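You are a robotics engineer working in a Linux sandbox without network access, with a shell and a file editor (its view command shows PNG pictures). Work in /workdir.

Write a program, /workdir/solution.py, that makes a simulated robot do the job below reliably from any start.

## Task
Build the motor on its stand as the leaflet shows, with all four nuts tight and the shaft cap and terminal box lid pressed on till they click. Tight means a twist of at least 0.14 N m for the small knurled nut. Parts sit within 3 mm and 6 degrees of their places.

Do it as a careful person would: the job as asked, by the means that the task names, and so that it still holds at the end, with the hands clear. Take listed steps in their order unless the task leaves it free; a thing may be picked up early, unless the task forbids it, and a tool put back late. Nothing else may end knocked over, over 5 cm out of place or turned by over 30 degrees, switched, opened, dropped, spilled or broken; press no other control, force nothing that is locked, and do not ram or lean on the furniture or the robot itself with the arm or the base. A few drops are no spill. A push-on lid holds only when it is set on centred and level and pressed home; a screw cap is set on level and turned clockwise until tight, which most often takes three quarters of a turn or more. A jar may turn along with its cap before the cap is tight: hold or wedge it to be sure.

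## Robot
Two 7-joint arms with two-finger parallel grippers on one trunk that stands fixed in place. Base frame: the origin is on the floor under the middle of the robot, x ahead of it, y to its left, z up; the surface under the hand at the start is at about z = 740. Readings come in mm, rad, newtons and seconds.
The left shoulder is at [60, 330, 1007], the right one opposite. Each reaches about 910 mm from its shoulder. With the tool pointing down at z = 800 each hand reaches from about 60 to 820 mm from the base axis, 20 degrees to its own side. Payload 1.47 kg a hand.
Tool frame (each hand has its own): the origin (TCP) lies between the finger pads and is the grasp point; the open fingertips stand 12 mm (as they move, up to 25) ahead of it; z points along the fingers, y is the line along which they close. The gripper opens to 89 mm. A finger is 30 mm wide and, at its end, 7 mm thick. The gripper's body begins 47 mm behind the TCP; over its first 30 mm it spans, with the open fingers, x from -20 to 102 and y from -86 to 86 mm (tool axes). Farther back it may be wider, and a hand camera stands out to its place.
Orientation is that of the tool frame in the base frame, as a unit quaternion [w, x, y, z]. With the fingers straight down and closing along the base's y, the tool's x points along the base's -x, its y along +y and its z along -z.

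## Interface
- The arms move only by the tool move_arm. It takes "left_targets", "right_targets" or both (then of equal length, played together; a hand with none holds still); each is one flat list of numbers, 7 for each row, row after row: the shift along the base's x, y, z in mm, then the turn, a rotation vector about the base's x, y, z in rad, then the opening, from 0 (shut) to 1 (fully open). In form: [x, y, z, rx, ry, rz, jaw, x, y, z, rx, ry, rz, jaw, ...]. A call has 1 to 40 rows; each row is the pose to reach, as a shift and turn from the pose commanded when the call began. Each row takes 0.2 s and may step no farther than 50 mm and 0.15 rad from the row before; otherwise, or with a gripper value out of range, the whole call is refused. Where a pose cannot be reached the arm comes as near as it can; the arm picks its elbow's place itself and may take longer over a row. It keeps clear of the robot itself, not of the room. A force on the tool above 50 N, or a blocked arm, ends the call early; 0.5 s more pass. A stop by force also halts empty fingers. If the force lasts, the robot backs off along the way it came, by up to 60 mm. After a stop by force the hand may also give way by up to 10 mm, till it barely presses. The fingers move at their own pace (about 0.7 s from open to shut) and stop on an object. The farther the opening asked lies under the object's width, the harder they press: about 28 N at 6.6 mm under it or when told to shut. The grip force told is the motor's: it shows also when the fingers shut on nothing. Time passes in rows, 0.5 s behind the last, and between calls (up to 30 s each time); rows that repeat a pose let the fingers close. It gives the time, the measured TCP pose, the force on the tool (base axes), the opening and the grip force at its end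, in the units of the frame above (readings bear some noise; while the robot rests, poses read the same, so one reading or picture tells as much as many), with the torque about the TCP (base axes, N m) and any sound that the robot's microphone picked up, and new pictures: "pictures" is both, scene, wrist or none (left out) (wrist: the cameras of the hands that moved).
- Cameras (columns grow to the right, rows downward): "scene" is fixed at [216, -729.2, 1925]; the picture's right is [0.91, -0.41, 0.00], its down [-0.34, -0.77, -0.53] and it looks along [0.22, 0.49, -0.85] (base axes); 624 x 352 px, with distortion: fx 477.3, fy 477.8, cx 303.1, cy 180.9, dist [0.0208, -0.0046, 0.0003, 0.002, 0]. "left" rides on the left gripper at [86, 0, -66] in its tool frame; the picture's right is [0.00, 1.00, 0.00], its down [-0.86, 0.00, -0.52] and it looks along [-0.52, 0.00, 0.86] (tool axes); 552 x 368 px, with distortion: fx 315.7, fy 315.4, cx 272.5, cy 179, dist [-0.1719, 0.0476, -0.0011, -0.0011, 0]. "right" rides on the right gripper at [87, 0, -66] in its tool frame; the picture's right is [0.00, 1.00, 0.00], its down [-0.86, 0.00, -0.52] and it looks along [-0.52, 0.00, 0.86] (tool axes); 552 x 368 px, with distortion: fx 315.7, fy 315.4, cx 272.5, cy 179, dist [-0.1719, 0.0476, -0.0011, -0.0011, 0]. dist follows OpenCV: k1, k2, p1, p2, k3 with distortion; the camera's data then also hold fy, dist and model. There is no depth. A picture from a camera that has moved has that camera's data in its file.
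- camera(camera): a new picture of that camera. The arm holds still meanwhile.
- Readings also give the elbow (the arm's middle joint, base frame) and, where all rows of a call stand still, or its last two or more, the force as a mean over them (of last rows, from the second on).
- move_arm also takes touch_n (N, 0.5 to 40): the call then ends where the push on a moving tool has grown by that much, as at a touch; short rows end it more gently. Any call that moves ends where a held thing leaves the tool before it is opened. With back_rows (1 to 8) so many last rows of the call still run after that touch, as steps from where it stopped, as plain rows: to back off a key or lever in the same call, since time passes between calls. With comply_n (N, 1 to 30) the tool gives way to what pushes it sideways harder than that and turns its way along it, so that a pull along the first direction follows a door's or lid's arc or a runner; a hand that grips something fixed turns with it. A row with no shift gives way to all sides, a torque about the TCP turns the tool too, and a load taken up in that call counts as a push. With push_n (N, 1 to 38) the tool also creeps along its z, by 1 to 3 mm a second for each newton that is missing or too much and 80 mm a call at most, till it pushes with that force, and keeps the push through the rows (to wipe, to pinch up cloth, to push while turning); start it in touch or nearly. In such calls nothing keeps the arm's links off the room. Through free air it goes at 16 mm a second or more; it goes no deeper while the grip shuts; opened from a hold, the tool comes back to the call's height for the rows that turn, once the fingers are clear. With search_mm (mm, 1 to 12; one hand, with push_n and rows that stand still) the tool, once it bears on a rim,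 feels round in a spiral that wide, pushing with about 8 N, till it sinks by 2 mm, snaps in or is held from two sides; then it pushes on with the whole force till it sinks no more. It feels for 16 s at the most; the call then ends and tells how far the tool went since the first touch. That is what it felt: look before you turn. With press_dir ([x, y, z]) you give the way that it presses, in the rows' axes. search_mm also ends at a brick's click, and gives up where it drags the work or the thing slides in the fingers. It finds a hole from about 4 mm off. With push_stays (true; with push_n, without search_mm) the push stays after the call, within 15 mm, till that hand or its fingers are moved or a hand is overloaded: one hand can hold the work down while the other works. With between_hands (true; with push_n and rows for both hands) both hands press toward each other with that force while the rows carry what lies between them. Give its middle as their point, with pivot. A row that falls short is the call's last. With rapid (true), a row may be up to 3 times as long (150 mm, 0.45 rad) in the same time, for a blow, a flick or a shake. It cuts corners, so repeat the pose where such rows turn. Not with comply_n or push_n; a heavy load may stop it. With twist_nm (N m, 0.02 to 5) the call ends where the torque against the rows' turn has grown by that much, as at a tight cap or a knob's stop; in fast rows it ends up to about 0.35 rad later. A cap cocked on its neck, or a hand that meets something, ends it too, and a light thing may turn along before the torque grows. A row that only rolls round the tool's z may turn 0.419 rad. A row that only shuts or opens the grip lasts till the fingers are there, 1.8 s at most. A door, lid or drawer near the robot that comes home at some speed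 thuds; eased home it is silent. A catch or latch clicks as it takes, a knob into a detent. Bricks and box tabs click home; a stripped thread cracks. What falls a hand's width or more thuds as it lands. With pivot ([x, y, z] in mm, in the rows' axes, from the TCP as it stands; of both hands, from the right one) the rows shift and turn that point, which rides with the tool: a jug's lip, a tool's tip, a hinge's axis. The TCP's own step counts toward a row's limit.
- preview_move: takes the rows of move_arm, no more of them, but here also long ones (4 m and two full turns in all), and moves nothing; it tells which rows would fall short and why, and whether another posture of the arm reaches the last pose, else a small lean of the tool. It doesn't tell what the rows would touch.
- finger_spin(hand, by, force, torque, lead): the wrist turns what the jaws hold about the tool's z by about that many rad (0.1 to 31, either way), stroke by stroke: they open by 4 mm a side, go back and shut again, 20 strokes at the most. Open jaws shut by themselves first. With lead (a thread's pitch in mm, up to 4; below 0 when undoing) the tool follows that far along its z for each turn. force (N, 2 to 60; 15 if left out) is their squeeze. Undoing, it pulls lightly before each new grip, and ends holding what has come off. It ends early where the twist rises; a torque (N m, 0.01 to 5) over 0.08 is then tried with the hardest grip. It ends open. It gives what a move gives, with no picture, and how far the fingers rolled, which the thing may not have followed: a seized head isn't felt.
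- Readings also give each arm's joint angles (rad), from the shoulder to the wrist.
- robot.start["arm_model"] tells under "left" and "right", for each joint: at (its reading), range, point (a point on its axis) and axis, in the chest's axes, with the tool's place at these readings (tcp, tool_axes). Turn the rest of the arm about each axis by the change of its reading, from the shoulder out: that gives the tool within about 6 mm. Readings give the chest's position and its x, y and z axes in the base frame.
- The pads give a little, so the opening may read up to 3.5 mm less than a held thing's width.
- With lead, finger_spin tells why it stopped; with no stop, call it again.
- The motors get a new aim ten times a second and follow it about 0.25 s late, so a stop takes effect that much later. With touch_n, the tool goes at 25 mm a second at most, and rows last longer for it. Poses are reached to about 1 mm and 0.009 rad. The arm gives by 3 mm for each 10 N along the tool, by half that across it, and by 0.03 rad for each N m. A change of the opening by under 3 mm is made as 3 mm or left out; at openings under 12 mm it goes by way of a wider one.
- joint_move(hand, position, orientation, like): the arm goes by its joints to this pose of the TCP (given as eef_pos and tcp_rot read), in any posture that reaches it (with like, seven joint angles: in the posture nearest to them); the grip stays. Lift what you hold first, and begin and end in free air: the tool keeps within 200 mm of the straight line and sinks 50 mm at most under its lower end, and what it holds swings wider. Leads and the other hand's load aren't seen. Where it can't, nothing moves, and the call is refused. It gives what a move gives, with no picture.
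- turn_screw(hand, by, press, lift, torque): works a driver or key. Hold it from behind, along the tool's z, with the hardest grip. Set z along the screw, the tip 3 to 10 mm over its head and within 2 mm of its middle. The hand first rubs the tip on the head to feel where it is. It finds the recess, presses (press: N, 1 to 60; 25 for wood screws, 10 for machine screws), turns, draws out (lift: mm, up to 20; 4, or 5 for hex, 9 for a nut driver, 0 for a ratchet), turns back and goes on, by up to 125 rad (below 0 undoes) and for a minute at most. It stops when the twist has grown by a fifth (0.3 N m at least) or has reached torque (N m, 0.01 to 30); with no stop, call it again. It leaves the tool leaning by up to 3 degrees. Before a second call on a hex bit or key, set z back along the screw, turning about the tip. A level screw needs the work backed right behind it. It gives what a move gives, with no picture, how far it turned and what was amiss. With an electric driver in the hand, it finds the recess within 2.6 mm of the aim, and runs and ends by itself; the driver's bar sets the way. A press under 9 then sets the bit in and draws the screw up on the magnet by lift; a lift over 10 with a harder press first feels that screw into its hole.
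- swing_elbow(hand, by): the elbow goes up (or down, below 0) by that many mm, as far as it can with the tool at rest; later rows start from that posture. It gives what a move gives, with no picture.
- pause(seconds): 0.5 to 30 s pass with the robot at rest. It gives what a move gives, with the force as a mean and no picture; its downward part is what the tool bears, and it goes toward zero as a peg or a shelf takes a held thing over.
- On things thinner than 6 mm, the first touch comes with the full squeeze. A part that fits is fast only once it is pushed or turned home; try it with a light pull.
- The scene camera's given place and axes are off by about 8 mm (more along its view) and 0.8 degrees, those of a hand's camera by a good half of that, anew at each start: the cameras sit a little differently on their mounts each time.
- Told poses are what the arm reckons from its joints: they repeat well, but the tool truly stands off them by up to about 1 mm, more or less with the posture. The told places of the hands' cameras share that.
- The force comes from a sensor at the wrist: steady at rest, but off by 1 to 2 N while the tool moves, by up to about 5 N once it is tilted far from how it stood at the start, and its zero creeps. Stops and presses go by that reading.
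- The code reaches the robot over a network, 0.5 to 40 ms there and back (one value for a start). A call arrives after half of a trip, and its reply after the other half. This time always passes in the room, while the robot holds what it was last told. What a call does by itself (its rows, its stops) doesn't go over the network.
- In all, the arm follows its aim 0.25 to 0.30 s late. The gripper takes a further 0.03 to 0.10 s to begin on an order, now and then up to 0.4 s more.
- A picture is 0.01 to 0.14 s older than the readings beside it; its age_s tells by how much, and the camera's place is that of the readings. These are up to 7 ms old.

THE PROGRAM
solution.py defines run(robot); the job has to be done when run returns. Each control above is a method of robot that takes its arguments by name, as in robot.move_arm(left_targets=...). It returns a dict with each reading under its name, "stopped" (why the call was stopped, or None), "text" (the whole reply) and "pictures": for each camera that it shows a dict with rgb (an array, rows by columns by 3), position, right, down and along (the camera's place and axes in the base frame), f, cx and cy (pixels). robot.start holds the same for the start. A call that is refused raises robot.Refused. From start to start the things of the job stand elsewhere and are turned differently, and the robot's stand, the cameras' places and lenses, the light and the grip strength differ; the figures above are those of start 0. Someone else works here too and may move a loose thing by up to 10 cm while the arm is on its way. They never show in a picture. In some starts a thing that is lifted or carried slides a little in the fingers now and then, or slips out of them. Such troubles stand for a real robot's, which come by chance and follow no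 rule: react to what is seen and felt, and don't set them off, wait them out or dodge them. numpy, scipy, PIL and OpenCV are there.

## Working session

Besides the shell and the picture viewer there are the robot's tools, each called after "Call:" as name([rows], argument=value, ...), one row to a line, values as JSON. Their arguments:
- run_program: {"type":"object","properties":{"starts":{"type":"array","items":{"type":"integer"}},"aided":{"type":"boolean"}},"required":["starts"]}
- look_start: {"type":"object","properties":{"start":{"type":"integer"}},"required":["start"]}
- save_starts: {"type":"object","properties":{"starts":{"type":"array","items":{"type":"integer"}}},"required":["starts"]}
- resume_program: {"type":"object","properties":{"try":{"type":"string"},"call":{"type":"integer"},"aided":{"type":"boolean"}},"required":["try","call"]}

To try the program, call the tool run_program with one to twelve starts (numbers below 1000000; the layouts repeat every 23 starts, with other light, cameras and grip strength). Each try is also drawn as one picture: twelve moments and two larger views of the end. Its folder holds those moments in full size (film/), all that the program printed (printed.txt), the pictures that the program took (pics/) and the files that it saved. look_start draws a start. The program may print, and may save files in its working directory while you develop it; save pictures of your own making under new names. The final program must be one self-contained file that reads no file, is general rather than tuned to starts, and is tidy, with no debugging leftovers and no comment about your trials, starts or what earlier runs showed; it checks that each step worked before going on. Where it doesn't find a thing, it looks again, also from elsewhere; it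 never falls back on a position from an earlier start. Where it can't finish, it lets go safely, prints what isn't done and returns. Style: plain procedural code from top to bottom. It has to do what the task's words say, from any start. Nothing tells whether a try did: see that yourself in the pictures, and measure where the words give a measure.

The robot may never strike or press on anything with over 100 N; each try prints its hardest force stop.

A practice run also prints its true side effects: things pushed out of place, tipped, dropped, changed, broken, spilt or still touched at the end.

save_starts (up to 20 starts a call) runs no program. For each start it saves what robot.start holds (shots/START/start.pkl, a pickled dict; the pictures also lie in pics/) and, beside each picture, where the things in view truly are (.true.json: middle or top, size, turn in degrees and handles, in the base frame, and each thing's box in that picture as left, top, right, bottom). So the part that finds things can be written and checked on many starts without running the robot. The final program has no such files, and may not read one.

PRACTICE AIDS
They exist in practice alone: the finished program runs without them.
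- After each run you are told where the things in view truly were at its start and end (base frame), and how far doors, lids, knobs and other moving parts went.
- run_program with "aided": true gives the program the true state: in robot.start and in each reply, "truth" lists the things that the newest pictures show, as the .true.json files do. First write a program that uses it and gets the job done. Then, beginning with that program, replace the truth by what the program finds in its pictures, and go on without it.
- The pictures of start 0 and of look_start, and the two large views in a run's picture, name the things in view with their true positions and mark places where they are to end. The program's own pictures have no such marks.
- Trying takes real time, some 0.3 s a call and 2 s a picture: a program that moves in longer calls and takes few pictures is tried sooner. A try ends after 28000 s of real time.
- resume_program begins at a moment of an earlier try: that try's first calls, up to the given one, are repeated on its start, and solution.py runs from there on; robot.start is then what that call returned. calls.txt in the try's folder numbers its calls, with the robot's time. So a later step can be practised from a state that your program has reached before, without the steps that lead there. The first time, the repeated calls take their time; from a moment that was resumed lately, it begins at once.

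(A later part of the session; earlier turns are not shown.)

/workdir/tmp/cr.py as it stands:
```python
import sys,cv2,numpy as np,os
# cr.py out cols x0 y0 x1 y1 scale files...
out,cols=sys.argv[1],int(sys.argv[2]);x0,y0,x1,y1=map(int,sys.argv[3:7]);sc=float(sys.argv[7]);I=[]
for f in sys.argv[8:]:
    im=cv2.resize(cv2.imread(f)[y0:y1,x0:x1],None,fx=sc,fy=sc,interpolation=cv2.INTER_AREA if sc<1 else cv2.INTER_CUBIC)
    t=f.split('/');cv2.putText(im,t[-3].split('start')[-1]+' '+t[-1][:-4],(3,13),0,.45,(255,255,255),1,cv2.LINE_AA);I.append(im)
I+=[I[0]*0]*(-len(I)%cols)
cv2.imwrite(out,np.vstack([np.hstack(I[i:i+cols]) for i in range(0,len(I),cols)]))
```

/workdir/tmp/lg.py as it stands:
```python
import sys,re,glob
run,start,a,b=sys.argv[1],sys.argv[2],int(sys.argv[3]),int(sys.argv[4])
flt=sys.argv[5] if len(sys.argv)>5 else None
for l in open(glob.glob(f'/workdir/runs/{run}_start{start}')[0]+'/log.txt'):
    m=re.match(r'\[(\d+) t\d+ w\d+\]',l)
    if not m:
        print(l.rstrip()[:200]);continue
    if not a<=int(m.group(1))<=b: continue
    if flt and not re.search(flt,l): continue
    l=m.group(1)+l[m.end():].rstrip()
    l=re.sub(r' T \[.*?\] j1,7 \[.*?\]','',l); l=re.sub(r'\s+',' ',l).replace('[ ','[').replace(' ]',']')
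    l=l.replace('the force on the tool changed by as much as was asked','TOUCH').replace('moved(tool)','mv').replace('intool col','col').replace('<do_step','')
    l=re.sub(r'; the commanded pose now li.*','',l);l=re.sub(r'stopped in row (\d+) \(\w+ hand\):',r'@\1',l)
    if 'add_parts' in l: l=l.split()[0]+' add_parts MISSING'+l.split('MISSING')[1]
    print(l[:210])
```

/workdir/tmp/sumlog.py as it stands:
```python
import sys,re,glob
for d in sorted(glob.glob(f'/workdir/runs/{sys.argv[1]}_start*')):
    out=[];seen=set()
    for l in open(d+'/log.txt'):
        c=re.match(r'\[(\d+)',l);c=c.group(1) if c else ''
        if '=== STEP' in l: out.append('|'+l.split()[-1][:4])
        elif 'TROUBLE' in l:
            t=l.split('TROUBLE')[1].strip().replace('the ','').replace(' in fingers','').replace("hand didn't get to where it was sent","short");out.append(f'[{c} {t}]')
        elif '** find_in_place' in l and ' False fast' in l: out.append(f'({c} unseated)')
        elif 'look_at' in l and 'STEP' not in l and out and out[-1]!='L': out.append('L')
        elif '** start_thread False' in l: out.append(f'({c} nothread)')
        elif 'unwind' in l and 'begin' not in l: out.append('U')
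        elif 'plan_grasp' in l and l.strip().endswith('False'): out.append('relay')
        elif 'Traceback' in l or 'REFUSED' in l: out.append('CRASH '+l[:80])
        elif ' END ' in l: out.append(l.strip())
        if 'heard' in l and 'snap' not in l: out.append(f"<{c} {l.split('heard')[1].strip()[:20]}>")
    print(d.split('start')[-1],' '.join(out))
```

Call:
run_program(starts=[72,81,77,85,55,56,57,59,60,61,63,64], aided=true)

```text
start 72: the program ran to its end; ended at 994 s after 497 calls; force stops 0; side effects: none; picture: runs/021_start72/film.png
truly, at the start (base frame, mm): motor flange stand middle [716.0, 106.0, 798.0], turned 5.0 degrees; preload washer middle [469.0, 285.0, 759.0], turned -84.0 degrees; ball bearing middle [501.0, 141.0, 744.0], turned -100.0 degrees; fan motor stator middle [609.0, 268.0, 762.0], turned -149.0 degrees; cage rotor middle [785.0, 438.0, 822.0], turned -77.0 degrees; brass spacer middle [528.0, 407.0, 744.0], turned 170.0 degrees; ball bearing middle [620.0, 492.0, 744.0], turned -146.0 degrees; rear end shield middle [530.0, 28.0, 757.0], turned -14.0 degrees; shaft seal middle [425.0, -36.0, 744.0], turned -24.0 degrees; cooling fan middle [700.0, -137.0, 752.0], turned 42.0 degrees; run capacitor middle [693.0, 442.0, 771.0], turned -42.0 degrees; small knurled nut middle [564.0, 133.0, 750.0], turned -46.0 degrees; small knurled nut middle [513.0, -187.0, 750.0], turned -87.0 degrees; small knurled nut middle [452.0, 133.0, 750.0], turned -129.0 degrees; small knurled nut middle [585.0, -163.0, 750.0], turned -43.0 degrees; shaft cap middle [500.0, -74.0, 747.0], turned 164.0 degrees
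truly, at the end (base frame, mm): motor flange stand middle [702.0, 116.0, 798.0], turned -3.0 degrees; fan motor stator middle [701.0, 116.0, 814.0], turned -3.0 degrees; cage rotor middle [701.0, 116.0, 830.0], turned -112.0 degrees; rear end shield middle [701.0, 116.0, 841.0], turned -3.0 degrees; shaft seal middle [425.0, -36.0, 744.0], turned -24.0 degrees; cooling fan middle [700.0, -137.0, 752.0], turned 42.0 degrees; run capacitor middle [693.0, 442.0, 771.0], turned -42.0 degrees; small knurled nut middle [734.0, 146.0, 858.0], turned -108.0 degrees; small knurled nut middle [513.0, -187.0, 750.0], turned -87.0 degrees; small knurled nut middle [667.0, 86.0, 858.0], turned 13.0 degrees; small knurled nut middle [741.0, 122.0, 858.0], turned -116.0 degrees; shaft cap middle [500.0, -74.0, 747.0], turned 164.0 degrees; terminal box lid middle [704.0, -30.0, 748.0], turned -165.0 degrees; washer rest middle [469.0, 285.0, 749.0], turned -84.0 degrees; red pole coil middle [625.0, -574.0, 752.0], turned 0.0 degrees; green pole coil middle [625.0, -662.0, 752.0], turned 170.0 degrees
Not done: nut, nut, seal, fan, cap, lid, capacitor (the fingers met something beside the nut).

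start 81: the program did not end by itself; ended at 122 s after 58 calls; force stops 0; side effects: fm washer is still touched; picture: runs/021_start81/film.png
truly, at the start (base frame, mm): motor flange stand middle [700.0, 110.0, 798.0], turned 0.0 degrees; preload washer middle [481.0, 202.0, 759.0], turned -66.0 degrees; ball bearing middle [719.0, 328.0, 744.0], turned -2.0 degrees; fan motor stator middle [633.0, 251.0, 762.0], turned 104.0 degrees; cage rotor middle [791.0, 413.0, 822.0], turned -69.0 degrees; brass spacer middle [489.0, 134.0, 744.0], turned 113.0 degrees; ball bearing middle [528.0, 427.0, 744.0], turned 66.0 degrees; rear end shield middle [576.0, -209.0, 757.0], turned -86.0 degrees; shaft seal middle [644.0, -100.0, 744.0], turned 44.0 degrees; cooling fan middle [768.0, -74.0, 752.0], turned -177.0 degrees; run capacitor middle [741.0, 243.0, 771.0], turned 100.0 degrees; small knurled nut middle [561.0, -40.0, 750.0], turned 108.0 degrees; small knurled nut middle [571.0, 15.0, 750.0], turned 16.0 degrees; small knurled nut middle [496.0, 7.0, 750.0], turned 87.0 degrees; small knurled nut middle [724.0, 5.0, 750.0], turned 6.0 degrees; shaft cap middle [641.0, -48.0, 747.0], turned -34.0 degrees
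truly, at the end (base frame, mm): motor flange stand middle [694.0, 111.0, 798.0], turned -1.0 degrees; preload washer middle [576.0, 93.0, 1061.0], turned -57.0 degrees; ball bearing middle [719.0, 328.0, 744.0], turned -2.0 degrees; fan motor stator middle [633.0, 251.0, 762.0], turned 104.0 degrees; cage rotor middle [791.0, 413.0, 822.0], turned -69.0 degrees; brass spacer middle [489.0, 134.0, 744.0], turned 113.0 degrees; ball bearing middle [528.0, 427.0, 744.0], turned 66.0 degrees; rear end shield middle [576.0, -209.0, 757.0], turned -86.0 degrees; shaft seal middle [644.0, -100.0, 744.0], turned 44.0 degrees; cooling fan middle [768.0, -74.0, 752.0], turned -177.0 degrees; run capacitor middle [741.0, 243.0, 771.0], turned 100.0 degrees; small knurled nut middle [561.0, -40.0, 750.0], turned 108.0 degrees; small knurled nut middle [571.0, 15.0, 750.0], turned 16.0 degrees; small knurled nut middle [496.0, 7.0, 750.0], turned 87.0 degrees; small knurled nut middle [724.0, 5.0, 750.0], turned 6.0 degrees; shaft cap middle [641.0, -48.0, 747.0], turned -34.0 degrees

start 77: the program ran to its end; ended at 829 s after 406 calls; force stops 0; side effects: none; picture: runs/021_start77/film.png
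truly, at the start (base frame, mm): motor flange stand middle [582.0, 52.0, 798.0], turned -8.0 degrees; preload washer middle [495.0, 259.0, 759.0], turned -126.0 degrees; ball bearing middle [623.0, 365.0, 744.0], turned -174.0 degrees; fan motor stator middle [724.0, 198.0, 762.0], turned -105.0 degrees; cage rotor middle [746.0, 350.0, 822.0], turned -53.0 degrees; brass spacer middle [736.0, 115.0, 744.0], turned 123.0 degrees; ball bearing middle [533.0, 364.0, 744.0], turned 93.0 degrees; rear end shield middle [766.0, -19.0, 757.0], turned -10.0 degrees; shaft seal middle [508.0, -157.0, 744.0], turned 163.0 degrees; cooling fan middle [684.0, -327.0, 752.0], turned 24.0 degrees; run capacitor middle [599.0, 185.0, 771.0], turned 133.0 degrees; small knurled nut middle [594.0, -164.0, 750.0], turned -52.0 degrees; small knurled nut middle [454.0, -186.0, 750.0], turned -116.0 degrees; small knurled nut middle [707.0, -199.0, 750.0], turned -121.0 degrees; small knurled nut middle [503.0, -265.0, 750.0], turned 112.0 degrees; shaft cap middle [804.0, -259.0, 747.0], turned -167.0 degrees
truly, at the end (base frame, mm): motor flange stand middle [582.0, 52.0, 798.0], turned -8.0 degrees; fan motor stator middle [581.0, 52.0, 814.0], turned -7.0 degrees; rear end shield middle [579.0, 51.0, 841.0], turned -8.0 degrees; cooling fan middle [580.0, 52.0, 882.0], turned 61.0 degrees; run capacitor middle [512.0, 61.0, 819.0], turned 110.0 degrees; small knurled nut middle [616.0, 79.0, 858.0], turned -58.0 degrees; small knurled nut middle [544.0, 24.0, 858.0], turned 50.0 degrees; small knurled nut middle [607.0, 16.0, 858.0], turned 44.0 degrees; small knurled nut middle [553.0, 88.0, 858.0], turned -98.0 degrees; shaft cap middle [580.0, 52.0, 902.0], turned -137.0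 degrees; terminal box lid middle [657.0, 41.0, 818.0], turned -7.0 degrees; washer rest middle [495.0, 259.0, 749.0], turned -126.0 degrees; short stepped mandrel middle [610.0, 620.0, 793.0], turned -90.0 degrees

start 85: the program ran to its end; ended at 1023 s after 464 calls; force stops 0; side effects: fm fan on the floor; picture: runs/021_start85/film.png
truly, at the start (base frame, mm): motor flange stand middle [607.0, 42.0, 798.0], turned 29.0 degrees; preload washer middle [516.0, 240.0, 759.0], turned -82.0 degrees; ball bearing middle [427.0, 43.0, 744.0], turned -178.0 degrees; fan motor stator middle [619.0, 223.0, 762.0], turned 102.0 degrees; cage rotor middle [786.0, 323.0, 822.0], turned -73.0 degrees; brass spacer middle [414.0, 166.0, 744.0], turned -16.0 degrees; ball bearing middle [598.0, 313.0, 744.0], turned -177.0 degrees; rear end shield middle [819.0, -257.0, 757.0], turned -90.0 degrees; shaft seal middle [399.0, -176.0, 744.0], turned 34.0 degrees; cooling fan middle [641.0, -145.0, 752.0], turned 40.0 degrees; run capacitor middle [412.0, 119.0, 771.0], turned 153.0 degrees; small knurled nut middle [478.0, -192.0, 750.0], turned -130.0 degrees; small knurled nut middle [550.0, -297.0, 750.0], turned 152.0 degrees; small knurled nut middle [492.0, -344.0, 750.0], turned 152.0 degrees; small knurled nut middle [500.0, -102.0, 750.0], turned -2.0 degrees; shaft cap middle [640.0, -298.0, 747.0], turned 9.0 degrees
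truly, at the end (base frame, mm): motor flange stand middle [607.0, 41.0, 798.0], turned 29.0 degrees; fan motor stator middle [605.0, 40.0, 814.0], turned 119.0 degrees; cage rotor middle [605.0, 40.0, 830.0], turned -104.0 degrees; rear end shield middle [605.0, 41.0, 841.0], turned -61.0 degrees; shaft seal middle [605.0, 40.0, 863.0], turned 47.0 degrees; run capacitor middle [412.0, 119.0, 771.0], turned 153.0 degrees; small knurled nut middle [593.0, -3.0, 858.0], turned 12.0 degrees; small knurled nut middle [649.0, 28.0, 858.0], turned -69.0 degrees; small knurled nut middle [561.0, 53.0, 858.0], turned -21.0 degrees; small knurled nut middle [617.0, 84.0, 858.0], turned 142.0 degrees; terminal box lid middle [398.0, -109.0, 748.0], turned -117.0 degrees; washer rest middle [516.0, 240.0, 749.0], turned -82.0 degrees
Not done: fan, cap, lid, capacitor (the fan wasn't found).

start 55: the program ran to its end; ended at 858 s after 402 calls; force stops 0; side effects: none; picture: runs/021_start55/film.png
truly, at the start (base frame, mm): motor flange stand middle [428.0, 2.0, 798.0], turned -87.0 degrees; preload washer middle [285.0, 201.0, 759.0], turned -79.0 degrees; ball bearing middle [314.0, -34.0, 744.0], turned -57.0 degrees; fan motor stator middle [396.0, 190.0, 762.0], turned -97.0 degrees; cage rotor middle [519.0, 219.0, 822.0], turned -124.0 degrees; brass spacer middle [374.0, 307.0, 744.0], turned -107.0 degrees; ball bearing middle [242.0, 88.0, 744.0], turned 16.0 degrees; rear end shield middle [603.0, -326.0, 757.0], turned -117.0 degrees; shaft seal middle [227.0, -83.0, 744.0], turned -92.0 degrees; cooling fan middle [424.0, -367.0, 752.0], turned 178.0 degrees; run capacitor middle [558.0, -152.0, 771.0], turned 4.0 degrees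; small knurled nut middle [312.0, -204.0, 750.0], turned 81.0 degrees; small knurled nut middle [555.0, 98.0, 750.0], turned 18.0 degrees; small knurled nut middle [349.0, -339.0, 750.0], turned 33.0 degrees; small knurled nut middle [270.0, -385.0, 750.0], turned 61.0 degrees; shaft cap middle [288.0, -91.0, 747.0], turned 138.0 degrees
truly, at the end (base frame, mm): motor flange stand middle [428.0, 2.0, 798.0], turned -87.0 degrees; fan motor stator middle [428.0, 3.0, 814.0], turned -177.0 degrees; rear end shield middle [428.0, 4.0, 841.0], turned -87.0 degrees; cooling fan middle [428.0, 3.0, 882.0], turned -134.0 degrees; run capacitor middle [424.0, 72.0, 819.0], turned -113.0 degrees; small knurled nut middle [394.0, 34.0, 858.0], turned -149.0 degrees; small knurled nut middle [461.0, -27.0, 858.0], turned 88.0 degrees; small knurled nut middle [397.0, -30.0, 858.0], turned -167.0 degrees; small knurled nut middle [458.0, 37.0, 858.0], turned -132.0 degrees; shaft cap middle [428.0, 3.0, 902.0], turned 143.0 degrees; terminal box lid middle [432.0, -74.0, 818.0], turned 3.0 degrees; short stepped mandrel middle [410.0, 570.0, 793.0], turned -90.0 degrees; rotor holder middle [519.0, 219.0, 765.0], turned -124.0 degrees; washer rest middle [285.0, 201.0, 749.0], turned -79.0 degrees; red pole coil middle [425.0, -724.0, 752.0], turned 0.0 degrees; red pole coil middle [513.0, -724.0, 752.0], turned -10.0 degrees

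start 56: the program ran to its end; ended at 882 s after 420 calls; force stops 0; side effects: none; picture: runs/021_start56/film.png
truly, at the start (base frame, mm): motor flange stand middle [479.0, -13.0, 798.0], turned -91.0 degrees; preload washer middle [311.0, 98.0, 759.0], turned -81.0 degrees; ball bearing middle [341.0, 280.0, 744.0], turned -140.0 degrees; fan motor stator middle [468.0, 342.0, 762.0], turned -82.0 degrees; cage rotor middle [521.0, 184.0, 822.0], turned -110.0 degrees; brass spacer middle [318.0, 186.0, 744.0], turned -53.0 degrees; ball bearing middle [378.0, 203.0, 744.0], turned -46.0 degrees; rear end shield middle [331.0, -19.0, 757.0], turned -28.0 degrees; shaft seal middle [414.0, -262.0, 744.0], turned 68.0 degrees; cooling fan middle [587.0, -203.0, 752.0], turned -108.0 degrees; run capacitor middle [661.0, 280.0, 771.0], turned -110.0 degrees; small knurled nut middle [619.0, 39.0, 750.0], turned 8.0 degrees; small knurled nut middle [442.0, -316.0, 750.0], turned -29.0 degrees; small knurled nut middle [547.0, -317.0, 750.0], turned 54.0 degrees; small knurled nut middle [372.0, -198.0, 750.0], turned -138.0 degrees; shaft cap middle [559.0, -420.0, 747.0], turned -39.0 degrees
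truly, at the end (base frame, mm): motor flange stand middle [479.0, -13.0, 798.0], turned -91.0 degrees; fan motor stator middle [479.0, -12.0, 814.0], turned -91.0 degrees; rear end shield middle [480.0, -11.0, 841.0], turned -1.0 degrees; cooling fan middle [479.0, -12.0, 882.0], turned -80.0 degrees; run capacitor middle [480.0, 58.0, 819.0], turned -140.0 degrees; small knurled nut middle [511.0, -44.0, 858.0], turned 28.0 degrees; small knurled nut middle [447.0, -43.0, 858.0], turned 113.0 degrees; small knurled nut middle [511.0, 20.0, 858.0], turned -116.0 degrees; small knurled nut middle [447.0, 21.0, 858.0], turned -58.0 degrees; shaft cap middle [479.0, -12.0, 902.0], turned -122.0 degrees; terminal box lid middle [478.0, -89.0, 818.0], turned -91.0 degrees; short stepped mandrel middle [460.0, 520.0, 793.0], turned -90.0 degrees; rotor holder middle [521.0, 185.0, 765.0], turned -110.0 degrees

start 57: the program ran to its end; ended at 856 s after 385 calls; force stops 0; side effects: none; picture: runs/021_start57/film.png
truly, at the start (base frame, mm): motor flange stand middle [466.0, 128.0, 798.0], turned -100.0 degrees; preload washer middle [397.0, 312.0, 759.0], turned -72.0 degrees; ball bearing middle [379.0, 401.0, 744.0], turned -5.0 degrees; fan motor stator middle [501.0, 507.0, 762.0], turned 168.0 degrees; cage rotor middle [527.0, 338.0, 822.0], turned -107.0 degrees; brass spacer middle [408.0, 485.0, 744.0], turned 25.0 degrees; ball bearing middle [630.0, 289.0, 744.0], turned 132.0 degrees; rear end shield middle [637.0, 158.0, 757.0], turned 125.0 degrees; shaft seal middle [640.0, -13.0, 744.0], turned 14.0 degrees; cooling fan middle [702.0, -226.0, 752.0], turned 71.0 degrees; run capacitor middle [657.0, 461.0, 771.0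], turned -65.0 degrees; small knurled nut middle [399.0, -124.0, 750.0], turned 160.0 degrees; small knurled nut middle [330.0, 50.0, 750.0], turned -93.0 degrees; small knurled nut middle [395.0, -221.0, 750.0], turned -165.0 degrees; small knurled nut middle [355.0, 90.0, 750.0], turned -171.0 degrees; shaft cap middle [497.0, -112.0, 747.0], turned -152.0 degrees
truly, at the end (base frame, mm): motor flange stand middle [466.0, 128.0, 798.0], turned -100.0 degrees; fan motor stator middle [467.0, 129.0, 814.0], turned 79.0 degrees; rear end shield middle [467.0, 130.0, 841.0], turned 80.0 degrees; cooling fan middle [466.0, 129.0, 882.0], turned 105.0 degrees; run capacitor middle [479.0, 197.0, 819.0], turned 45.0 degrees; small knurled nut middle [429.0, 104.0, 858.0], turned -11.0 degrees; small knurled nut middle [441.0, 167.0, 858.0], turned 138.0 degrees; small knurled nut middle [504.0, 156.0, 858.0], turned -24.0 degrees; small knurled nut middle [492.0, 93.0, 858.0], turned 146.0 degrees; shaft cap middle [466.0, 130.0, 902.0], turned -129.0 degrees; terminal box lid middle [452.0, 53.0, 818.0], turned 170.0 degrees; rotor holder middle [527.0, 338.0, 765.0], turned -107.0 degrees; washer rest middle [397.0, 312.0, 749.0], turned -72.0 degrees; red pole coil middle [525.0, -574.0, 752.0], turned 0.0 degrees; red pole coil middle [613.0, -574.0, 752.0], turned -10.0 degrees; green pole coil middle [525.0, -662.0, 752.0], turned 170.0 degrees

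start 59: the program ran to its end; ended at 1014 s after 439 calls; force stops 0; side effects: none; picture: runs/021_start59/film.png
truly, at the start (base frame, mm): motor flange stand middle [555.0, -3.0, 798.0], turned -97.0 degrees; preload washer middle [471.0, 194.0, 759.0], turned -69.0 degrees; ball bearing middle [548.0, 145.0, 744.0], turned -58.0 degrees; fan motor stator middle [446.0, 432.0, 762.0], turned 22.0 degrees; cage rotor middle [632.0, 210.0, 822.0], turned -81.0 degrees; brass spacer middle [418.0, -93.0, 744.0], turned -4.0 degrees; ball bearing middle [333.0, 183.0, 744.0], turned -148.0 degrees; rear end shield middle [479.0, -179.0, 757.0], turned 5.0 degrees; shaft seal middle [342.0, -245.0, 744.0], turned 158.0 degrees; cooling fan middle [613.0, -329.0, 752.0], turned -46.0 degrees; run capacitor middle [381.0, 71.0, 771.0], turned 137.0 degrees; small knurled nut middle [704.0, -121.0, 750.0], turned -38.0 degrees; small knurled nut middle [521.0, -456.0, 750.0], turned 2.0 degrees; small knurled nut middle [459.0, -380.0, 750.0], turned 107.0 degrees; small knurled nut middle [500.0, -255.0, 750.0], turned 101.0 degrees; shaft cap middle [698.0, -244.0, 747.0], turned -62.0 degrees
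truly, at the end (base frame, mm): motor flange stand middle [554.0, -3.0, 798.0], turned -97.0 degrees; fan motor stator middle [555.0, -2.0, 814.0], turned -7.0 degrees; cage rotor middle [555.0, -1.0, 830.0], turned -103.0 degrees; rear end shield middle [555.0, -1.0, 841.0], turned -8.0 degrees; shaft seal middle [342.0, -245.0, 744.0], turned 158.0 degrees; cooling fan middle [613.0, -329.0, 752.0], turned -46.0 degrees; run capacitor middle [381.0, 71.0, 771.0], turned 137.0 degrees; small knurled nut middle [582.0, -37.0, 858.0], turned -28.0 degrees; small knurled nut middle [521.0, -456.0, 750.0], turned 2.0 degrees; small knurled nut middle [519.0, -29.0, 858.0], turned -123.0 degrees; small knurled nut middle [527.0, 35.0, 858.0], turned -81.0 degrees; shaft cap middle [698.0, -244.0, 747.0], turned -62.0 degrees; terminal box lid middle [695.0, -35.0, 748.0], turned -114.0 degrees; short stepped mandrel middle [510.0, 570.0, 793.0], turned -90.0 degrees; washer rest middle [471.0, 194.0, 749.0], turned -69.0 degrees; rotor holder middle [632.0, 210.0, 765.0], turned -81.0 degrees
Not done: nut, seal, fan, cap, lid, capacitor (the nut wasn't found).

start 60: the program ran to its end; ended at 822 s after 370 calls; force stops 0; side effects: none; picture: runs/021_start60/film.png
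truly, at the start (base frame, mm): motor flange stand middle [516.0, -54.0, 798.0], turned -101.0 degrees; preload washer middle [345.0, 71.0, 759.0], turned -79.0 degrees; ball bearing middle [349.0, 185.0, 744.0], turned 88.0 degrees; fan motor stator middle [357.0, 355.0, 762.0], turned 177.0 degrees; cage rotor middle [520.0, 215.0, 822.0], turned -118.0 degrees; brass spacer middle [434.0, 343.0, 744.0], turned -109.0 degrees; ball bearing middle [384.0, -64.0, 744.0], turned 35.0 degrees; rear end shield middle [471.0, -257.0, 757.0], turned -154.0 degrees; shaft seal middle [524.0, -367.0, 744.0], turned 47.0 degrees; cooling fan middle [382.0, -412.0, 752.0], turned 45.0 degrees; run capacitor middle [650.0, -140.0, 771.0], turned 153.0 degrees; small knurled nut middle [314.0, -40.0, 750.0], turned -26.0 degrees; small knurled nut middle [604.0, -211.0, 750.0], turned 79.0 degrees; small knurled nut middle [298.0, -202.0, 750.0], turned -13.0 degrees; small knurled nut middle [545.0, -456.0, 750.0], turned -25.0 degrees; shaft cap middle [281.0, -123.0, 747.0], turned 109.0 degrees
truly, at the end (base frame, mm): motor flange stand middle [516.0, -54.0, 798.0], turned -101.0 degrees; fan motor stator middle [516.0, -51.0, 814.0], turned 79.0 degrees; rear end shield middle [517.0, -51.0, 841.0], turned -101.0 degrees; cooling fan middle [516.0, -51.0, 882.0], turned 92.0 degrees; run capacitor middle [530.0, 16.0, 819.0], turned 156.0 degrees; small knurled nut middle [491.0, -14.0, 858.0], turned 104.0 degrees; small knurled nut middle [541.0, -89.0, 858.0], turned 153.0 degrees; small knurled nut middle [479.0, -77.0, 858.0], turned 113.0 degrees; small knurled nut middle [554.0, -26.0, 858.0], turned 173.0 degrees; shaft cap middle [516.0, -51.0, 902.0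], turned 93.0 degrees; terminal box lid middle [501.0, -128.0, 818.0], turned 169.0 degrees; short stepped mandrel middle [460.0, 520.0, 793.0], turned -90.0 degrees; rotor holder middle [520.0, 215.0, 765.0], turned -118.0 degrees

start 61: the program ran to its end; ended at 934 s after 456 calls; force stops 0; side effects: none; picture: runs/021_start61/film.png
truly, at the start (base frame, mm): motor flange stand middle [587.0, 52.0, 798.0], turned -100.0 degrees; preload washer middle [447.0, 189.0, 759.0], turned -116.0 degrees; ball bearing middle [724.0, 209.0, 744.0], turned 157.0 degrees; fan motor stator middle [563.0, 266.0, 762.0], turned 11.0 degrees; cage rotor middle [731.0, 329.0, 822.0], turned -106.0 degrees; brass spacer middle [464.0, 292.0, 744.0], turned -129.0 degrees; ball bearing middle [447.0, 56.0, 744.0], turned -4.0 degrees; rear end shield middle [655.0, -157.0, 757.0], turned -95.0 degrees; shaft seal middle [469.0, -68.0, 744.0], turned 164.0 degrees; cooling fan middle [627.0, -277.0, 752.0], turned -17.0 degrees; run capacitor middle [575.0, 392.0, 771.0], turned 156.0 degrees; small knurled nut middle [508.0, -161.0, 750.0], turned -14.0 degrees; small knurled nut middle [773.0, -87.0, 750.0], turned 52.0 degrees; small knurled nut middle [535.0, -323.0, 750.0], turned 169.0 degrees; small knurled nut middle [463.0, -174.0, 750.0], turned 98.0 degrees; shaft cap middle [755.0, -181.0, 747.0], turned -17.0 degrees
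truly, at the end (base frame, mm): motor flange stand middle [586.0, 52.0, 798.0], turned -101.0 degrees; fan motor stator middle [587.0, 53.0, 814.0], turned -11.0 degrees; rear end shield middle [587.0, 54.0, 841.0], turned -101.0 degrees; cooling fan middle [586.0, 54.0, 882.0], turned 14.0 degrees; run capacitor middle [600.0, 122.0, 819.0], turned -95.0 degrees; small knurled nut middle [561.0, 91.0, 858.0], turned 150.0 degrees; small knurled nut middle [624.0, 79.0, 858.0], turned -4.0 degrees; small knurled nut middle [549.0, 28.0, 858.0], turned -134.0 degrees; shaft cap middle [586.0, 54.0, 902.0], turned 4.0 degrees; terminal box lid middle [571.0, -23.0, 818.0], turned 79.0 degrees; short stepped mandrel middle [560.0, 620.0, 793.0], turned -90.0 degrees; washer rest middle [447.0, 189.0, 749.0], turned -116.0 degrees; red pole coil middle [575.0, -674.0, 752.0], turned 0.0 degrees

start 63: the program ran to its end; ended at 894 s after 423 calls; force stops 0; side effects: none; picture: runs/021_start63/film.png
truly, at the start (base frame, mm): motor flange stand middle [631.0, -28.0, 798.0], turned -91.0 degrees; preload washer middle [447.0, 146.0, 759.0], turned -65.0 degrees; ball bearing middle [513.0, -105.0, 744.0], turned -1.0 degrees; fan motor stator middle [613.0, 156.0, 762.0], turned -40.0 degrees; cage rotor middle [649.0, 288.0, 822.0], turned -117.0 degrees; brass spacer middle [464.0, 233.0, 744.0], turned -163.0 degrees; ball bearing middle [812.0, 185.0, 744.0], turned 39.0 degrees; rear end shield middle [838.0, -331.0, 757.0], turned 93.0 degrees; shaft seal middle [727.0, -259.0, 744.0], turned -15.0 degrees; cooling fan middle [553.0, -301.0, 752.0], turned 20.0 degrees; run capacitor middle [612.0, -193.0, 771.0], turned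 120.0 degrees; small knurled nut middle [516.0, 55.0, 750.0], turned -30.0 degrees; small knurled nut middle [429.0, -51.0, 750.0], turned -59.0 degrees; small knurled nut middle [731.0, -331.0, 750.0], turned 46.0 degrees; shaft cap middle [540.0, -207.0, 747.0], turned -92.0 degrees; terminal box lid middle [803.0, 66.0, 748.0], turned -127.0 degrees
truly, at the end (base frame, mm): motor flange stand middle [631.0, -28.0, 798.0], turned -91.0 degrees; fan motor stator middle [631.0, -26.0, 814.0], turned -1.0 degrees; rear end shield middle [631.0, -27.0, 841.0], turned 89.0 degrees; cooling fan middle [631.0, -27.0, 882.0], turned 49.0 degrees; run capacitor middle [632.0, 43.0, 819.0], turned -61.0 degrees; small knurled nut middle [663.0, 5.0, 858.0], turned -133.0 degrees; small knurled nut middle [599.0, 6.0, 858.0], turned 69.0 degrees; small knurled nut middle [599.0, -58.0, 858.0], turned -168.0 degrees; shaft cap middle [631.0, -27.0, 902.0], turned -79.0 degrees; terminal box lid middle [630.0, -104.0, 818.0], turned 179.0 degrees; rotor holder middle [649.0, 288.0, 765.0], turned -117.0 degrees; washer rest middle [447.0, 146.0, 749.0], turned -65.0 degrees

start 64: the program ran to its end; ended at 815 s after 366 calls; force stops 0; side effects: none; picture: runs/021_start64/film.png
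truly, at the start (base frame, mm): motor flange stand middle [590.0, 59.0, 798.0], turned 166.0 degrees; preload washer middle [375.0, 279.0, 759.0], turned -92.0 degrees; ball bearing middle [666.0, 191.0, 744.0], turned 19.0 degrees; fan motor stator middle [401.0, 48.0, 762.0], turned 166.0 degrees; cage rotor middle [528.0, 426.0, 822.0], turned -67.0 degrees; brass spacer middle [508.0, 340.0, 744.0], turned -59.0 degrees; ball bearing middle [592.0, 255.0, 744.0], turned -170.0 degrees; rear end shield middle [507.0, -103.0, 757.0], turned 128.0 degrees; shaft seal middle [407.0, -87.0, 744.0], turned 55.0 degrees; cooling fan middle [542.0, -234.0, 752.0], turned -71.0 degrees; run capacitor middle [500.0, 269.0, 771.0], turned 48.0 degrees; small knurled nut middle [379.0, -163.0, 750.0], turned 161.0 degrees; small knurled nut middle [613.0, -139.0, 750.0], turned -107.0 degrees; small knurled nut middle [502.0, -321.0, 750.0], turned 137.0 degrees; small knurled nut middle [445.0, -247.0, 750.0], turned -86.0 degrees; shaft cap middle [461.0, -319.0, 747.0], turned 98.0 degrees
truly, at the end (base frame, mm): motor flange stand middle [590.0, 59.0, 798.0], turned 166.0 degrees; fan motor stator middle [592.0, 59.0, 814.0], turned 166.0 degrees; rear end shield middle [592.0, 59.0, 841.0], turned 166.0 degrees; cooling fan middle [592.0, 58.0, 882.0], turned -40.0 degrees; run capacitor middle [659.0, 42.0, 819.0], turned 34.0 degrees; small knurled nut middle [631.0, 82.0, 858.0], turned -105.0 degrees; small knurled nut middle [553.0, 35.0, 858.0], turned -96.0 degrees; small knurled nut middle [615.0, 20.0, 858.0], turned -88.0 degrees; small knurled nut middle [569.0, 97.0, 858.0], turned 90.0 degrees; shaft cap middle [592.0, 58.0, 902.0], turned 131.0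 degrees; terminal box lid middle [516.0, 78.0, 818.0], turned -104.0 degrees; rotor holder middle [528.0, 426.0, 765.0], turned -68.0 degrees; washer rest middle [375.0, 279.0, 749.0], turned -92.0 degrees; short stepped mandrel middle [510.0, 670.0, 793.0], turned -90.0 degrees; red pole coil middle [525.0, -624.0, 752.0], turned 0.0 degrees; red pole coil middle [613.0, -624.0, 752.0], turned -10.0 degrees
```

```bash
cd /workdir; python3 tmp/sumlog.py 021; grep -h 'before tamp' runs/021*/log.txt | sed 's/.*z /z /' | tr '\n' ';'; echo; python3 tmp/lg.py 021 81 34 60 | cut -c1-200; cat runs/021_start81/printed.txt | tail -5
```

```text
55 |wash |bear |stat L |roto |spac |bear |shie |nut U |nut |nut |nut |seal |fan |cap |lid |capa [402 t858 w2438] END 16
56 |wash |bear |stat |roto |spac |bear [129 bearing slipped out of fingers] L |shie |nut |nut |nut |nut |seal |fan |cap [348 cap slipped out of fingers] L relay <365 : thud | stopped in > [365 cap slipped out of fingers] L |lid |capa [420 t882 w2368] END 16
57 |wash |bear |stat |roto |spac |bear |shie |nut |nut |nut |nut |seal |fan |cap |lid |capa [385 t856 w2641] END 16
59 |wash |bear |stat |roto |spac |bear |shie |nut |nut |nut [257 nut slipped out of fingers] L |nut L [328 nut slipped out of fingers] L U L relay L relay relay L relay relay L relay relay U L [397 nut wasn't found] relay L relay relay L relay relay relay L relay [436 nut wasn't found] [439 t1014 w2323] END 10
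60 |wash |bear |stat |roto |spac |bear L |shie |nut |nut |nut |nut |seal |fan |cap |lid |capa [370 t822 w2320] END 16
61 |wash |bear |stat |roto |spac L |bear |shie |nut relay |nut |nut |nut |seal |fan |cap |lid [416 lid doesn't go in] |capa [456 t934 w2685] END 16
63 |wash |bear |stat |roto |spac |bear relay |shie relay |nut |nut |nut |nut |seal L |fan |cap |lid relay |capa [423 t894 w2445] END 16
64 |wash |bear |stat |roto |spac |bear |shie |nut |nut |nut |nut |seal |fan |cap |lid |capa [366 t816 w2278] END 16
72 |wash L |bear L |stat |roto |spac |bear |shie |nut |nut |nut relay [301 left short] [314 left short] (336 nothread) (389 unseated) L relay U L [413 fingers met something beside nut] relay L [427 fingers met something beside nut] relay L [441 fingers met something beside nut] relay L [455 fingers met something beside nut] relay U L [470 fingers met something beside nut] relay L [482 fingers met something beside nut] relay L [496 fingers met something beside nut] [497 t994 w2289] END 9
77 |wash |bear |stat |roto |spac |bear |shie relay |nut U |nut |nut |nut |seal |fan |cap relay |lid |capa [406 t829 w2308] END 16
81 |wash L
85 |wash |bear |stat |roto |spac |bear [129 bearing slipped out of fingers] L |shie relay |nut |nut |nut |nut |seal |fan (354 unseated) L U L <364 : thud, thud> L [414 fan wasn't found] L U L [461 fan wasn't found] [464 t1023 w2602] END 12
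z 50 tilt 0 yaw -83.0;z 50 tilt 0 yaw -61.0;z 50 tilt 0 yaw 76.0;z 50 tilt 0 yaw -112.0;z 50 tilt 0 yaw 3.0;z 50 tilt 0 yaw -16.0;z 50 tilt 0 yaw -2.0;z 50 tilt 0 yaw -59.0;z 50 tilt 12 yaw -82.0;z 50 tilt 0 yaw -139.0;z 50 tilt 0 yaw 152.0;
34 L travel<look_at 22 p [715. 278.5 1016.4] tip 264.3 yaw 31/0 gap 88.8 0N F [0.2 0. 0.3]
36 L travel<look_at 8 p [647. 442. 1032.9] tip 280.8 yaw 44/-10 gap 88.8 0N F [0.4 0. 0.]
37 add_parts MISSING []
38 L travel<draw_stand_near 13 p [629.2 111. 863.5] tip 101.9 yaw -0/0 gap 56.0 0N F [0.3 0.3 -0.1]
39 fit follow_stand<draw_stand_near stand q 0.76 n 1321 mv [-0.4 0.4 0.] z 0.0 lean 0.0 yaw -0.1 at [698.2 111.4] TRUE-est [-0.3 -1.4] z 0 tilt 0 yaw 0.0
39 fit follow_stand<draw_stand_near stand q 0.76 n 1321 mv [-0.4 -0.6 -0.] z 0.0 lean 0.0 yaw -0.1 at [698.2 111.4] TRUE-est [-0.3 -1.4] z 0 tilt 0 yaw 0.0
40 L settle<draw_stand_near 2 p [628.9 110.6 849.1] tip 87.5 yaw -0/0 gap 56.0 0N F [0.3 0.1 0.1]
41 L draw_stand_near<begin 1 p [628.8 110.9 824.2] tip 62.6 yaw -0/0 gap 56.0 0N F [0.5 0.2 0.1]
42 L draw_stand_near<begin 2 p [628.7 111. 824.3] tip 60.1 yaw -0/0 gap 36.8 26N F [0.4 0.8 0.1]
43 L draw_stand_near<begin 8 p [601. 112.3 825.9] tip 61.4 yaw -0/0 gap 32.8 22N F [1.9 2.3 2.1]
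44 L draw_stand_near<begin 2 p [599.1 109.8 823.9] tip 62.3 yaw -0/0 gap 56.0 0N F [0.3 0.1 0.1]
45 L rise<draw_stand_near 4 p [599.2 110.4 869.5] tip 107.9 yaw -0/0 gap 56.0 0N F [0.3 0.2 0.]
46 fit follow_stand<draw_stand_near stand q 0.28 n 1376 mv [-0.5 -0.2 0.] z 0.0 lean 0.0 yaw -0.5 at [671.1 112.5] TRUE-est [20.8 -1.4] z 0 tilt 0 yaw -1.0
46 fit follow_stand<draw_stand_near stand q 0.24 n 1377 mv [0.3 -0.2 -0.] z 0.0 lean 0.0 yaw -0.5 at [674.2 112.5] TRUE-est [17.7 -1.5] z 0 tilt 0 yaw -1.0
47 fit follow_stand<draw_stand_near stand q 0.28 n 1375 mv [-0. -0.1 0.] z 0.0 lean 0.0 yaw -0.6 at [671.1 112.3] TRUE-est [20.8 -1.3] z 0 tilt 0 yaw -1.0
47 fit follow_stand<draw_stand_near stand q 0.28 n 1375 mv [-0. -0.1 0.] z 0.0 lean 0.0 yaw -0.6 at [671.1 112.3] TRUE-est [20.8 -1.3] z 0 tilt 0 yaw -1.0
47 === STEP 0 washer
47 ** plan_grasp washer [480.6 203.3 758.] -> left 13 0 True
48 L travel<approach 11 p [480.3 202.6 811.8] tip 51.0 yaw 13/0 gap 60.0 0N F [0.4 0.1 0.1]
49 identify washer q 0.89 col 1.00 mv [-0.2 0.3 0.] z 18.0 lean 0.0 yaw 114.3 at [480.7 203.6] TRUE-est [0.3 -1.6] z 18 tilt 0 yaw -66.0
49 ** approach
50 L grasp<bring 1 p [480.4 202.4 812.2] tip 48.2 yaw 13/0 gap 38.8 0N F [0.4 0.1 0.2]
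51 L settle<grasp 2 p [480.5 203.1 795.3] tip 31.3 yaw 14/0 gap 38.8 0N F [0.3 0.1 0.4]
52 L grasp<bring 1 p [480.4 203.4 779.7] tip 15.7 yaw 14/0 gap 38.8 0N F [0.3 0. 0.]
53 L grasp<bring 2 p [480.4 203.4 779.7] tip 15.0 yaw 14/0 gap 28.8 27N F [0.5 0. 0.1]
54 L rise<grasp 3 p [481.4 203.5 804.8] tip 40.0 yaw 14/0 gap 28.4 26N F [0.5 0.2 0.]
54 ** grasp
55 L travel<line_up 20 p [670.7 111. 835.6] tip 70.8 yaw 89/0 gap 28.4 27N F [0.3 0.2 0.1]
56 fit measure_hold<line_up washer q 0.51 n 89 mv [0.3 0.1 0.] z 74.1 lean 0.2 yaw -170.8 at [670.3 111.7] TRUE-est [-0.3 -0.7] z 73 tilt 1 yaw 10.0
56 fit measure_hold<line_up washer q 0.49 n 89 mv [0. 0.1 -0.1] z 73.7 lean 0.3 yaw -170.8 at [670.3 112.1] TRUE-est [-0.3 -1.1] z 73 tilt 1 yaw 10.0
56 ** measure_hold held [-0.1 0.1 21.4] level 0.2
56 fit follow_stand<line_up stand q 0.20 n 1149 mv [0.1 0.3 -0.] z 0.0 lean 0.0 yaw -0.7 at [670.8 112.2] TRUE-est [21.1 -1.2] z 0 tilt 0 yaw -1.0
56 fit follow_stand<line_up stand q 0.20 n 1161 mv [-0.8 0.3 0.] z 0.0 lean 0.0 yaw -0.7 at [672.8 112.2] TRUE-est [19.1 -1.1] z 0 tilt 0 yaw -1.0
57 L travel<look_at 23 p [577.1 94.1 1081.3] tip 316.5 yaw 10/-5 gap 28.4 26N F [0.5 0.1 -0.1]
```

```bash
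cd /workdir; python3 tmp/lg.py 021 85 338 368 | grep -v 'settle<' | cut -c1-200; python3 tmp/cr.py tmp/o.jpg 3 200 60 900 660 0.55 $(ls runs/021_start85/dbg/03[45]*_fan_*.jpg | head -6)
```

```text
338 R travel<find_in_place 3 p [604.4 39.2 935.8] tip 171.0 yaw -76/0 gap 28.1 0N F [-0.1 -0.1 -0.3]
339 fit follow_stand<find_in_place stand q 0.77 n 782 mv [-0. -0.1 -0.] z -0.0 lean 0.0 yaw 29.7 at [604.9 38.3] TRUE-est [0.3 1.6] z 0 tilt 0 yaw 29.0
339 fit follow_stand<find_in_place stand q 0.77 n 782 mv [-0. -0.1 -0.] z -0.0 lean 0.0 yaw 29.7 at [604.9 38.3] TRUE-est [0.3 1.6] z 0 tilt 0 yaw 29.0
339 fit find_in_place<follow_up seal q 0.79 n 87 mv [-0.1 -0.1 -0.] z 119.3 lean 0.0 yaw 29.7 at [604.8 38.2] TRUE-est [0.2 1.8] z 119 tilt 0 yaw 47.0
339 fit find_in_place<follow_up seal q 0.82 n 87 mv [0.1 -0.1 1.5] z 119.8 lean 0.4 yaw 29.7 at [604.7 38.4] TRUE-est [0.2 1.7] z 119 tilt 0 yaw 47.0
339 ** find_in_place seal 119.3 True fast False
339 ** follow_up
339 === STEP 12 fan
339 ** plan_grasp fan [640. -145.9 740.] -> right -105 0 True
340 R travel<approach 10 p [640.7 -145.4 815.4] tip 54.6 yaw -105/0 gap 60.1 0N F [0.1 -0.1 -0.2]
341 identify fan q 0.35 col 0.50 mv [0.1 0.6 0.] z 0.0 lean 0.0 yaw 0.0 at [640.6 -145.9] TRUE-est [0.4 0.9] z 0 tilt 0 yaw 40.0
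341 ** approach
342 R grasp<bring 1 p [640.7 -145.1 815.6] tip 51.0 yaw -105/0 gap 32.0 0N F [0.1 0. -0.1]
344 R grasp<bring 1 p [640.5 -145.1 778.4] tip 13.8 yaw -105/0 gap 32.0 0N F [0. -0.2 1.1]
345 R grasp<bring 2 p [640.4 -144.8 778.3] tip 13.3 yaw -105/0 gap 21.6 28N F [-0.9 0.6 2.2]
346 R rise<grasp 3 p [640.5 -145.1 803.3] tip 38.3 yaw -105/0 gap 21.6 28N F [-0.2 -0.2 -0.7]
346 ** grasp
347 R travel<line_up 16 p [604.3 39.5 955.] tip 190.0 yaw -90/-0 gap 21.6 28N F [-0.2 0. -0.6]
348 fit measure_hold<line_up fan q 0.60 n 138 mv [0. 0.2 -0.] z 176.6 lean 0.2 yaw 14.6 at [604.3 38.1] TRUE-est [-0.3 1.9] z 177 tilt 0 yaw 57.0
348 fit measure_hold<line_up fan q 0.69 n 138 mv [0. 0.2 0.3] z 176.8 lean 0.4 yaw 14.6 at [604.3 38.] TRUE-est [-0.3 1.9] z 177 tilt 0 yaw 57.0
348 ** measure_hold held [-0.7 0.2 39.] level 0.0
348 fit follow_stand<line_up stand q 0.69 n 648 mv [0.3 -0.1 -0.] z -0.0 lean 0.0 yaw 29.5 at [604.8 38.6] TRUE-est [0.4 1.3] z 0 tilt 0 yaw 29.0
348 fit follow_stand<line_up stand q 0.62 n 674 mv [-0.1 0.6 -0.] z -0.0 lean 0.0 yaw 30.0 at [604.5 39.2] TRUE-est [0.7 0.7] z 0 tilt 0 yaw 29.0
351 R lower<feel_in 11 p [605. 40.2 908.1] tip 143.1 yaw -90/-0 gap 21.6 28N F [0. -0.7 3.1]
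351 ** lower fan foot 129.7
352 R open_fingers<set_in 2 p [604.8 39.9 904.6] tip 139.9 yaw -90/-0 gap 28.9 0N F [0. -0.1 -0.4]
352 ** set_in
353 R travel<find_in_place 3 p [604.4 39.4 953.6] tip 188.9 yaw -90/-0 gap 29.1 0N F [-0.3 -0.1 -0.4]
354 fit follow_stand<find_in_place stand q 0.66 n 665 mv [-0.1 0.2 0.] z -0.0 lean 0.0 yaw 29.4 at [605. 38.6] TRUE-est [0.2 1.4] z 0 tilt 0 yaw 29.0
354 fit follow_stand<find_in_place stand q 0.61 n 706 mv [-0.5 -0. 0.] z -0.0 lean 0.0 yaw 30.0 at [604.7 39.1] TRUE-est [0.4 0.8] z 0 tilt 0 yaw 29.0
354 fit find_in_place<follow_up fan q 0.17 n 189 mv [-0.1 0.4 -0.] z 130.0 lean 0.0 yaw 29.4 at [605.4 38.4] TRUE-est [-1.4 1.6] z 178 tilt 1 yaw 56.0
354 fit find_in_place<follow_up fan q 0.29 n 191 mv [-0. -0. 0.3] z 159.0 lean 0.5 yaw 29.4 at [605. 38.6] TRUE-est [-0.9 1.5] z 178 tilt 1 yaw 56.0
354 ** find_in_place fan None False fast False
355 R travel<park 15 p [399.3 -420.2 1058.5] tip 293.8 yaw -139/0 gap 29.1 0N F [0.1 0. -0.6]
356 L travel<look_at 40 p [504.9 176.2 1033.1] tip 281.0 yaw 96/-9 gap 88.9 0N F [-0.1 0.3 -0.2]
357 L travel<look_at 14 p [566.8 32.3 1019.3] tip 267.2 yaw 12/-15 gap 88.9 0N F [0.2 -0.3 0.3]
359 L travel<park 13 p [400.1 420.9 1060.] tip 307.9 yaw 57/0 gap 88.9 0N F [-0.3 -0.4 0.1]
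360 L unwind<make_room joint_move p [400. 420.4 1059.9] tip 307.8 yaw 50/-0 gap 88.9 0N F [-0.5 -0.5 0.1]
361 L travel<look_at 24 p [654.9 0.1 1013.4] tip 261.3 yaw 142/-10 gap 88.9 0N F [-0.6 -0.2 0.3]
362 add_parts MISSING ['fan']
362 ** stray_spots fan [[np.float64(795.0), np.float64(-23.0), np.float64(740.0)], [np.float64(435.0), np.float64(105.0), np.float64(740.0)]]
363 L travel<park 15 p [400.1 421.4 1061.6] tip 309.5 yaw 186/0 gap 88.9 0N F [-0.3 -0.3 0.4]
364 R travel<look_at 17 p [784.3 -29.9 882.5] tip 130.4 yaw -147/-20 gap 88.9 0N F [0. -0.1 0.3] heard: thud, thud
365 identify fan q 0.13 col 0.44 mv [9.4 13.8 3.4] z 0.0 lean 0.0 yaw 0.0 at [811. -29.4] TRUE-est [-773. -632.6] z -740 tilt 0 yaw 126.0
366 R travel<park 17 p [400.1 -419.6 1059.3] tip 307.2 yaw -185/0 gap 88.9 0N F [-0.2 0.2 -0.2]
367 L travel<look_at 38 p [420.2 141.5 955.5] tip 203.4 yaw 29/-9 gap 88.9 0N F [-0.1 -0.5 0.2]
368 L travel<look_at 8 p [421.8 103.4 883.5] tip 131.4 yaw 9/-10 gap 88.9 0N F [-0.3 -0.7 0.3]
```

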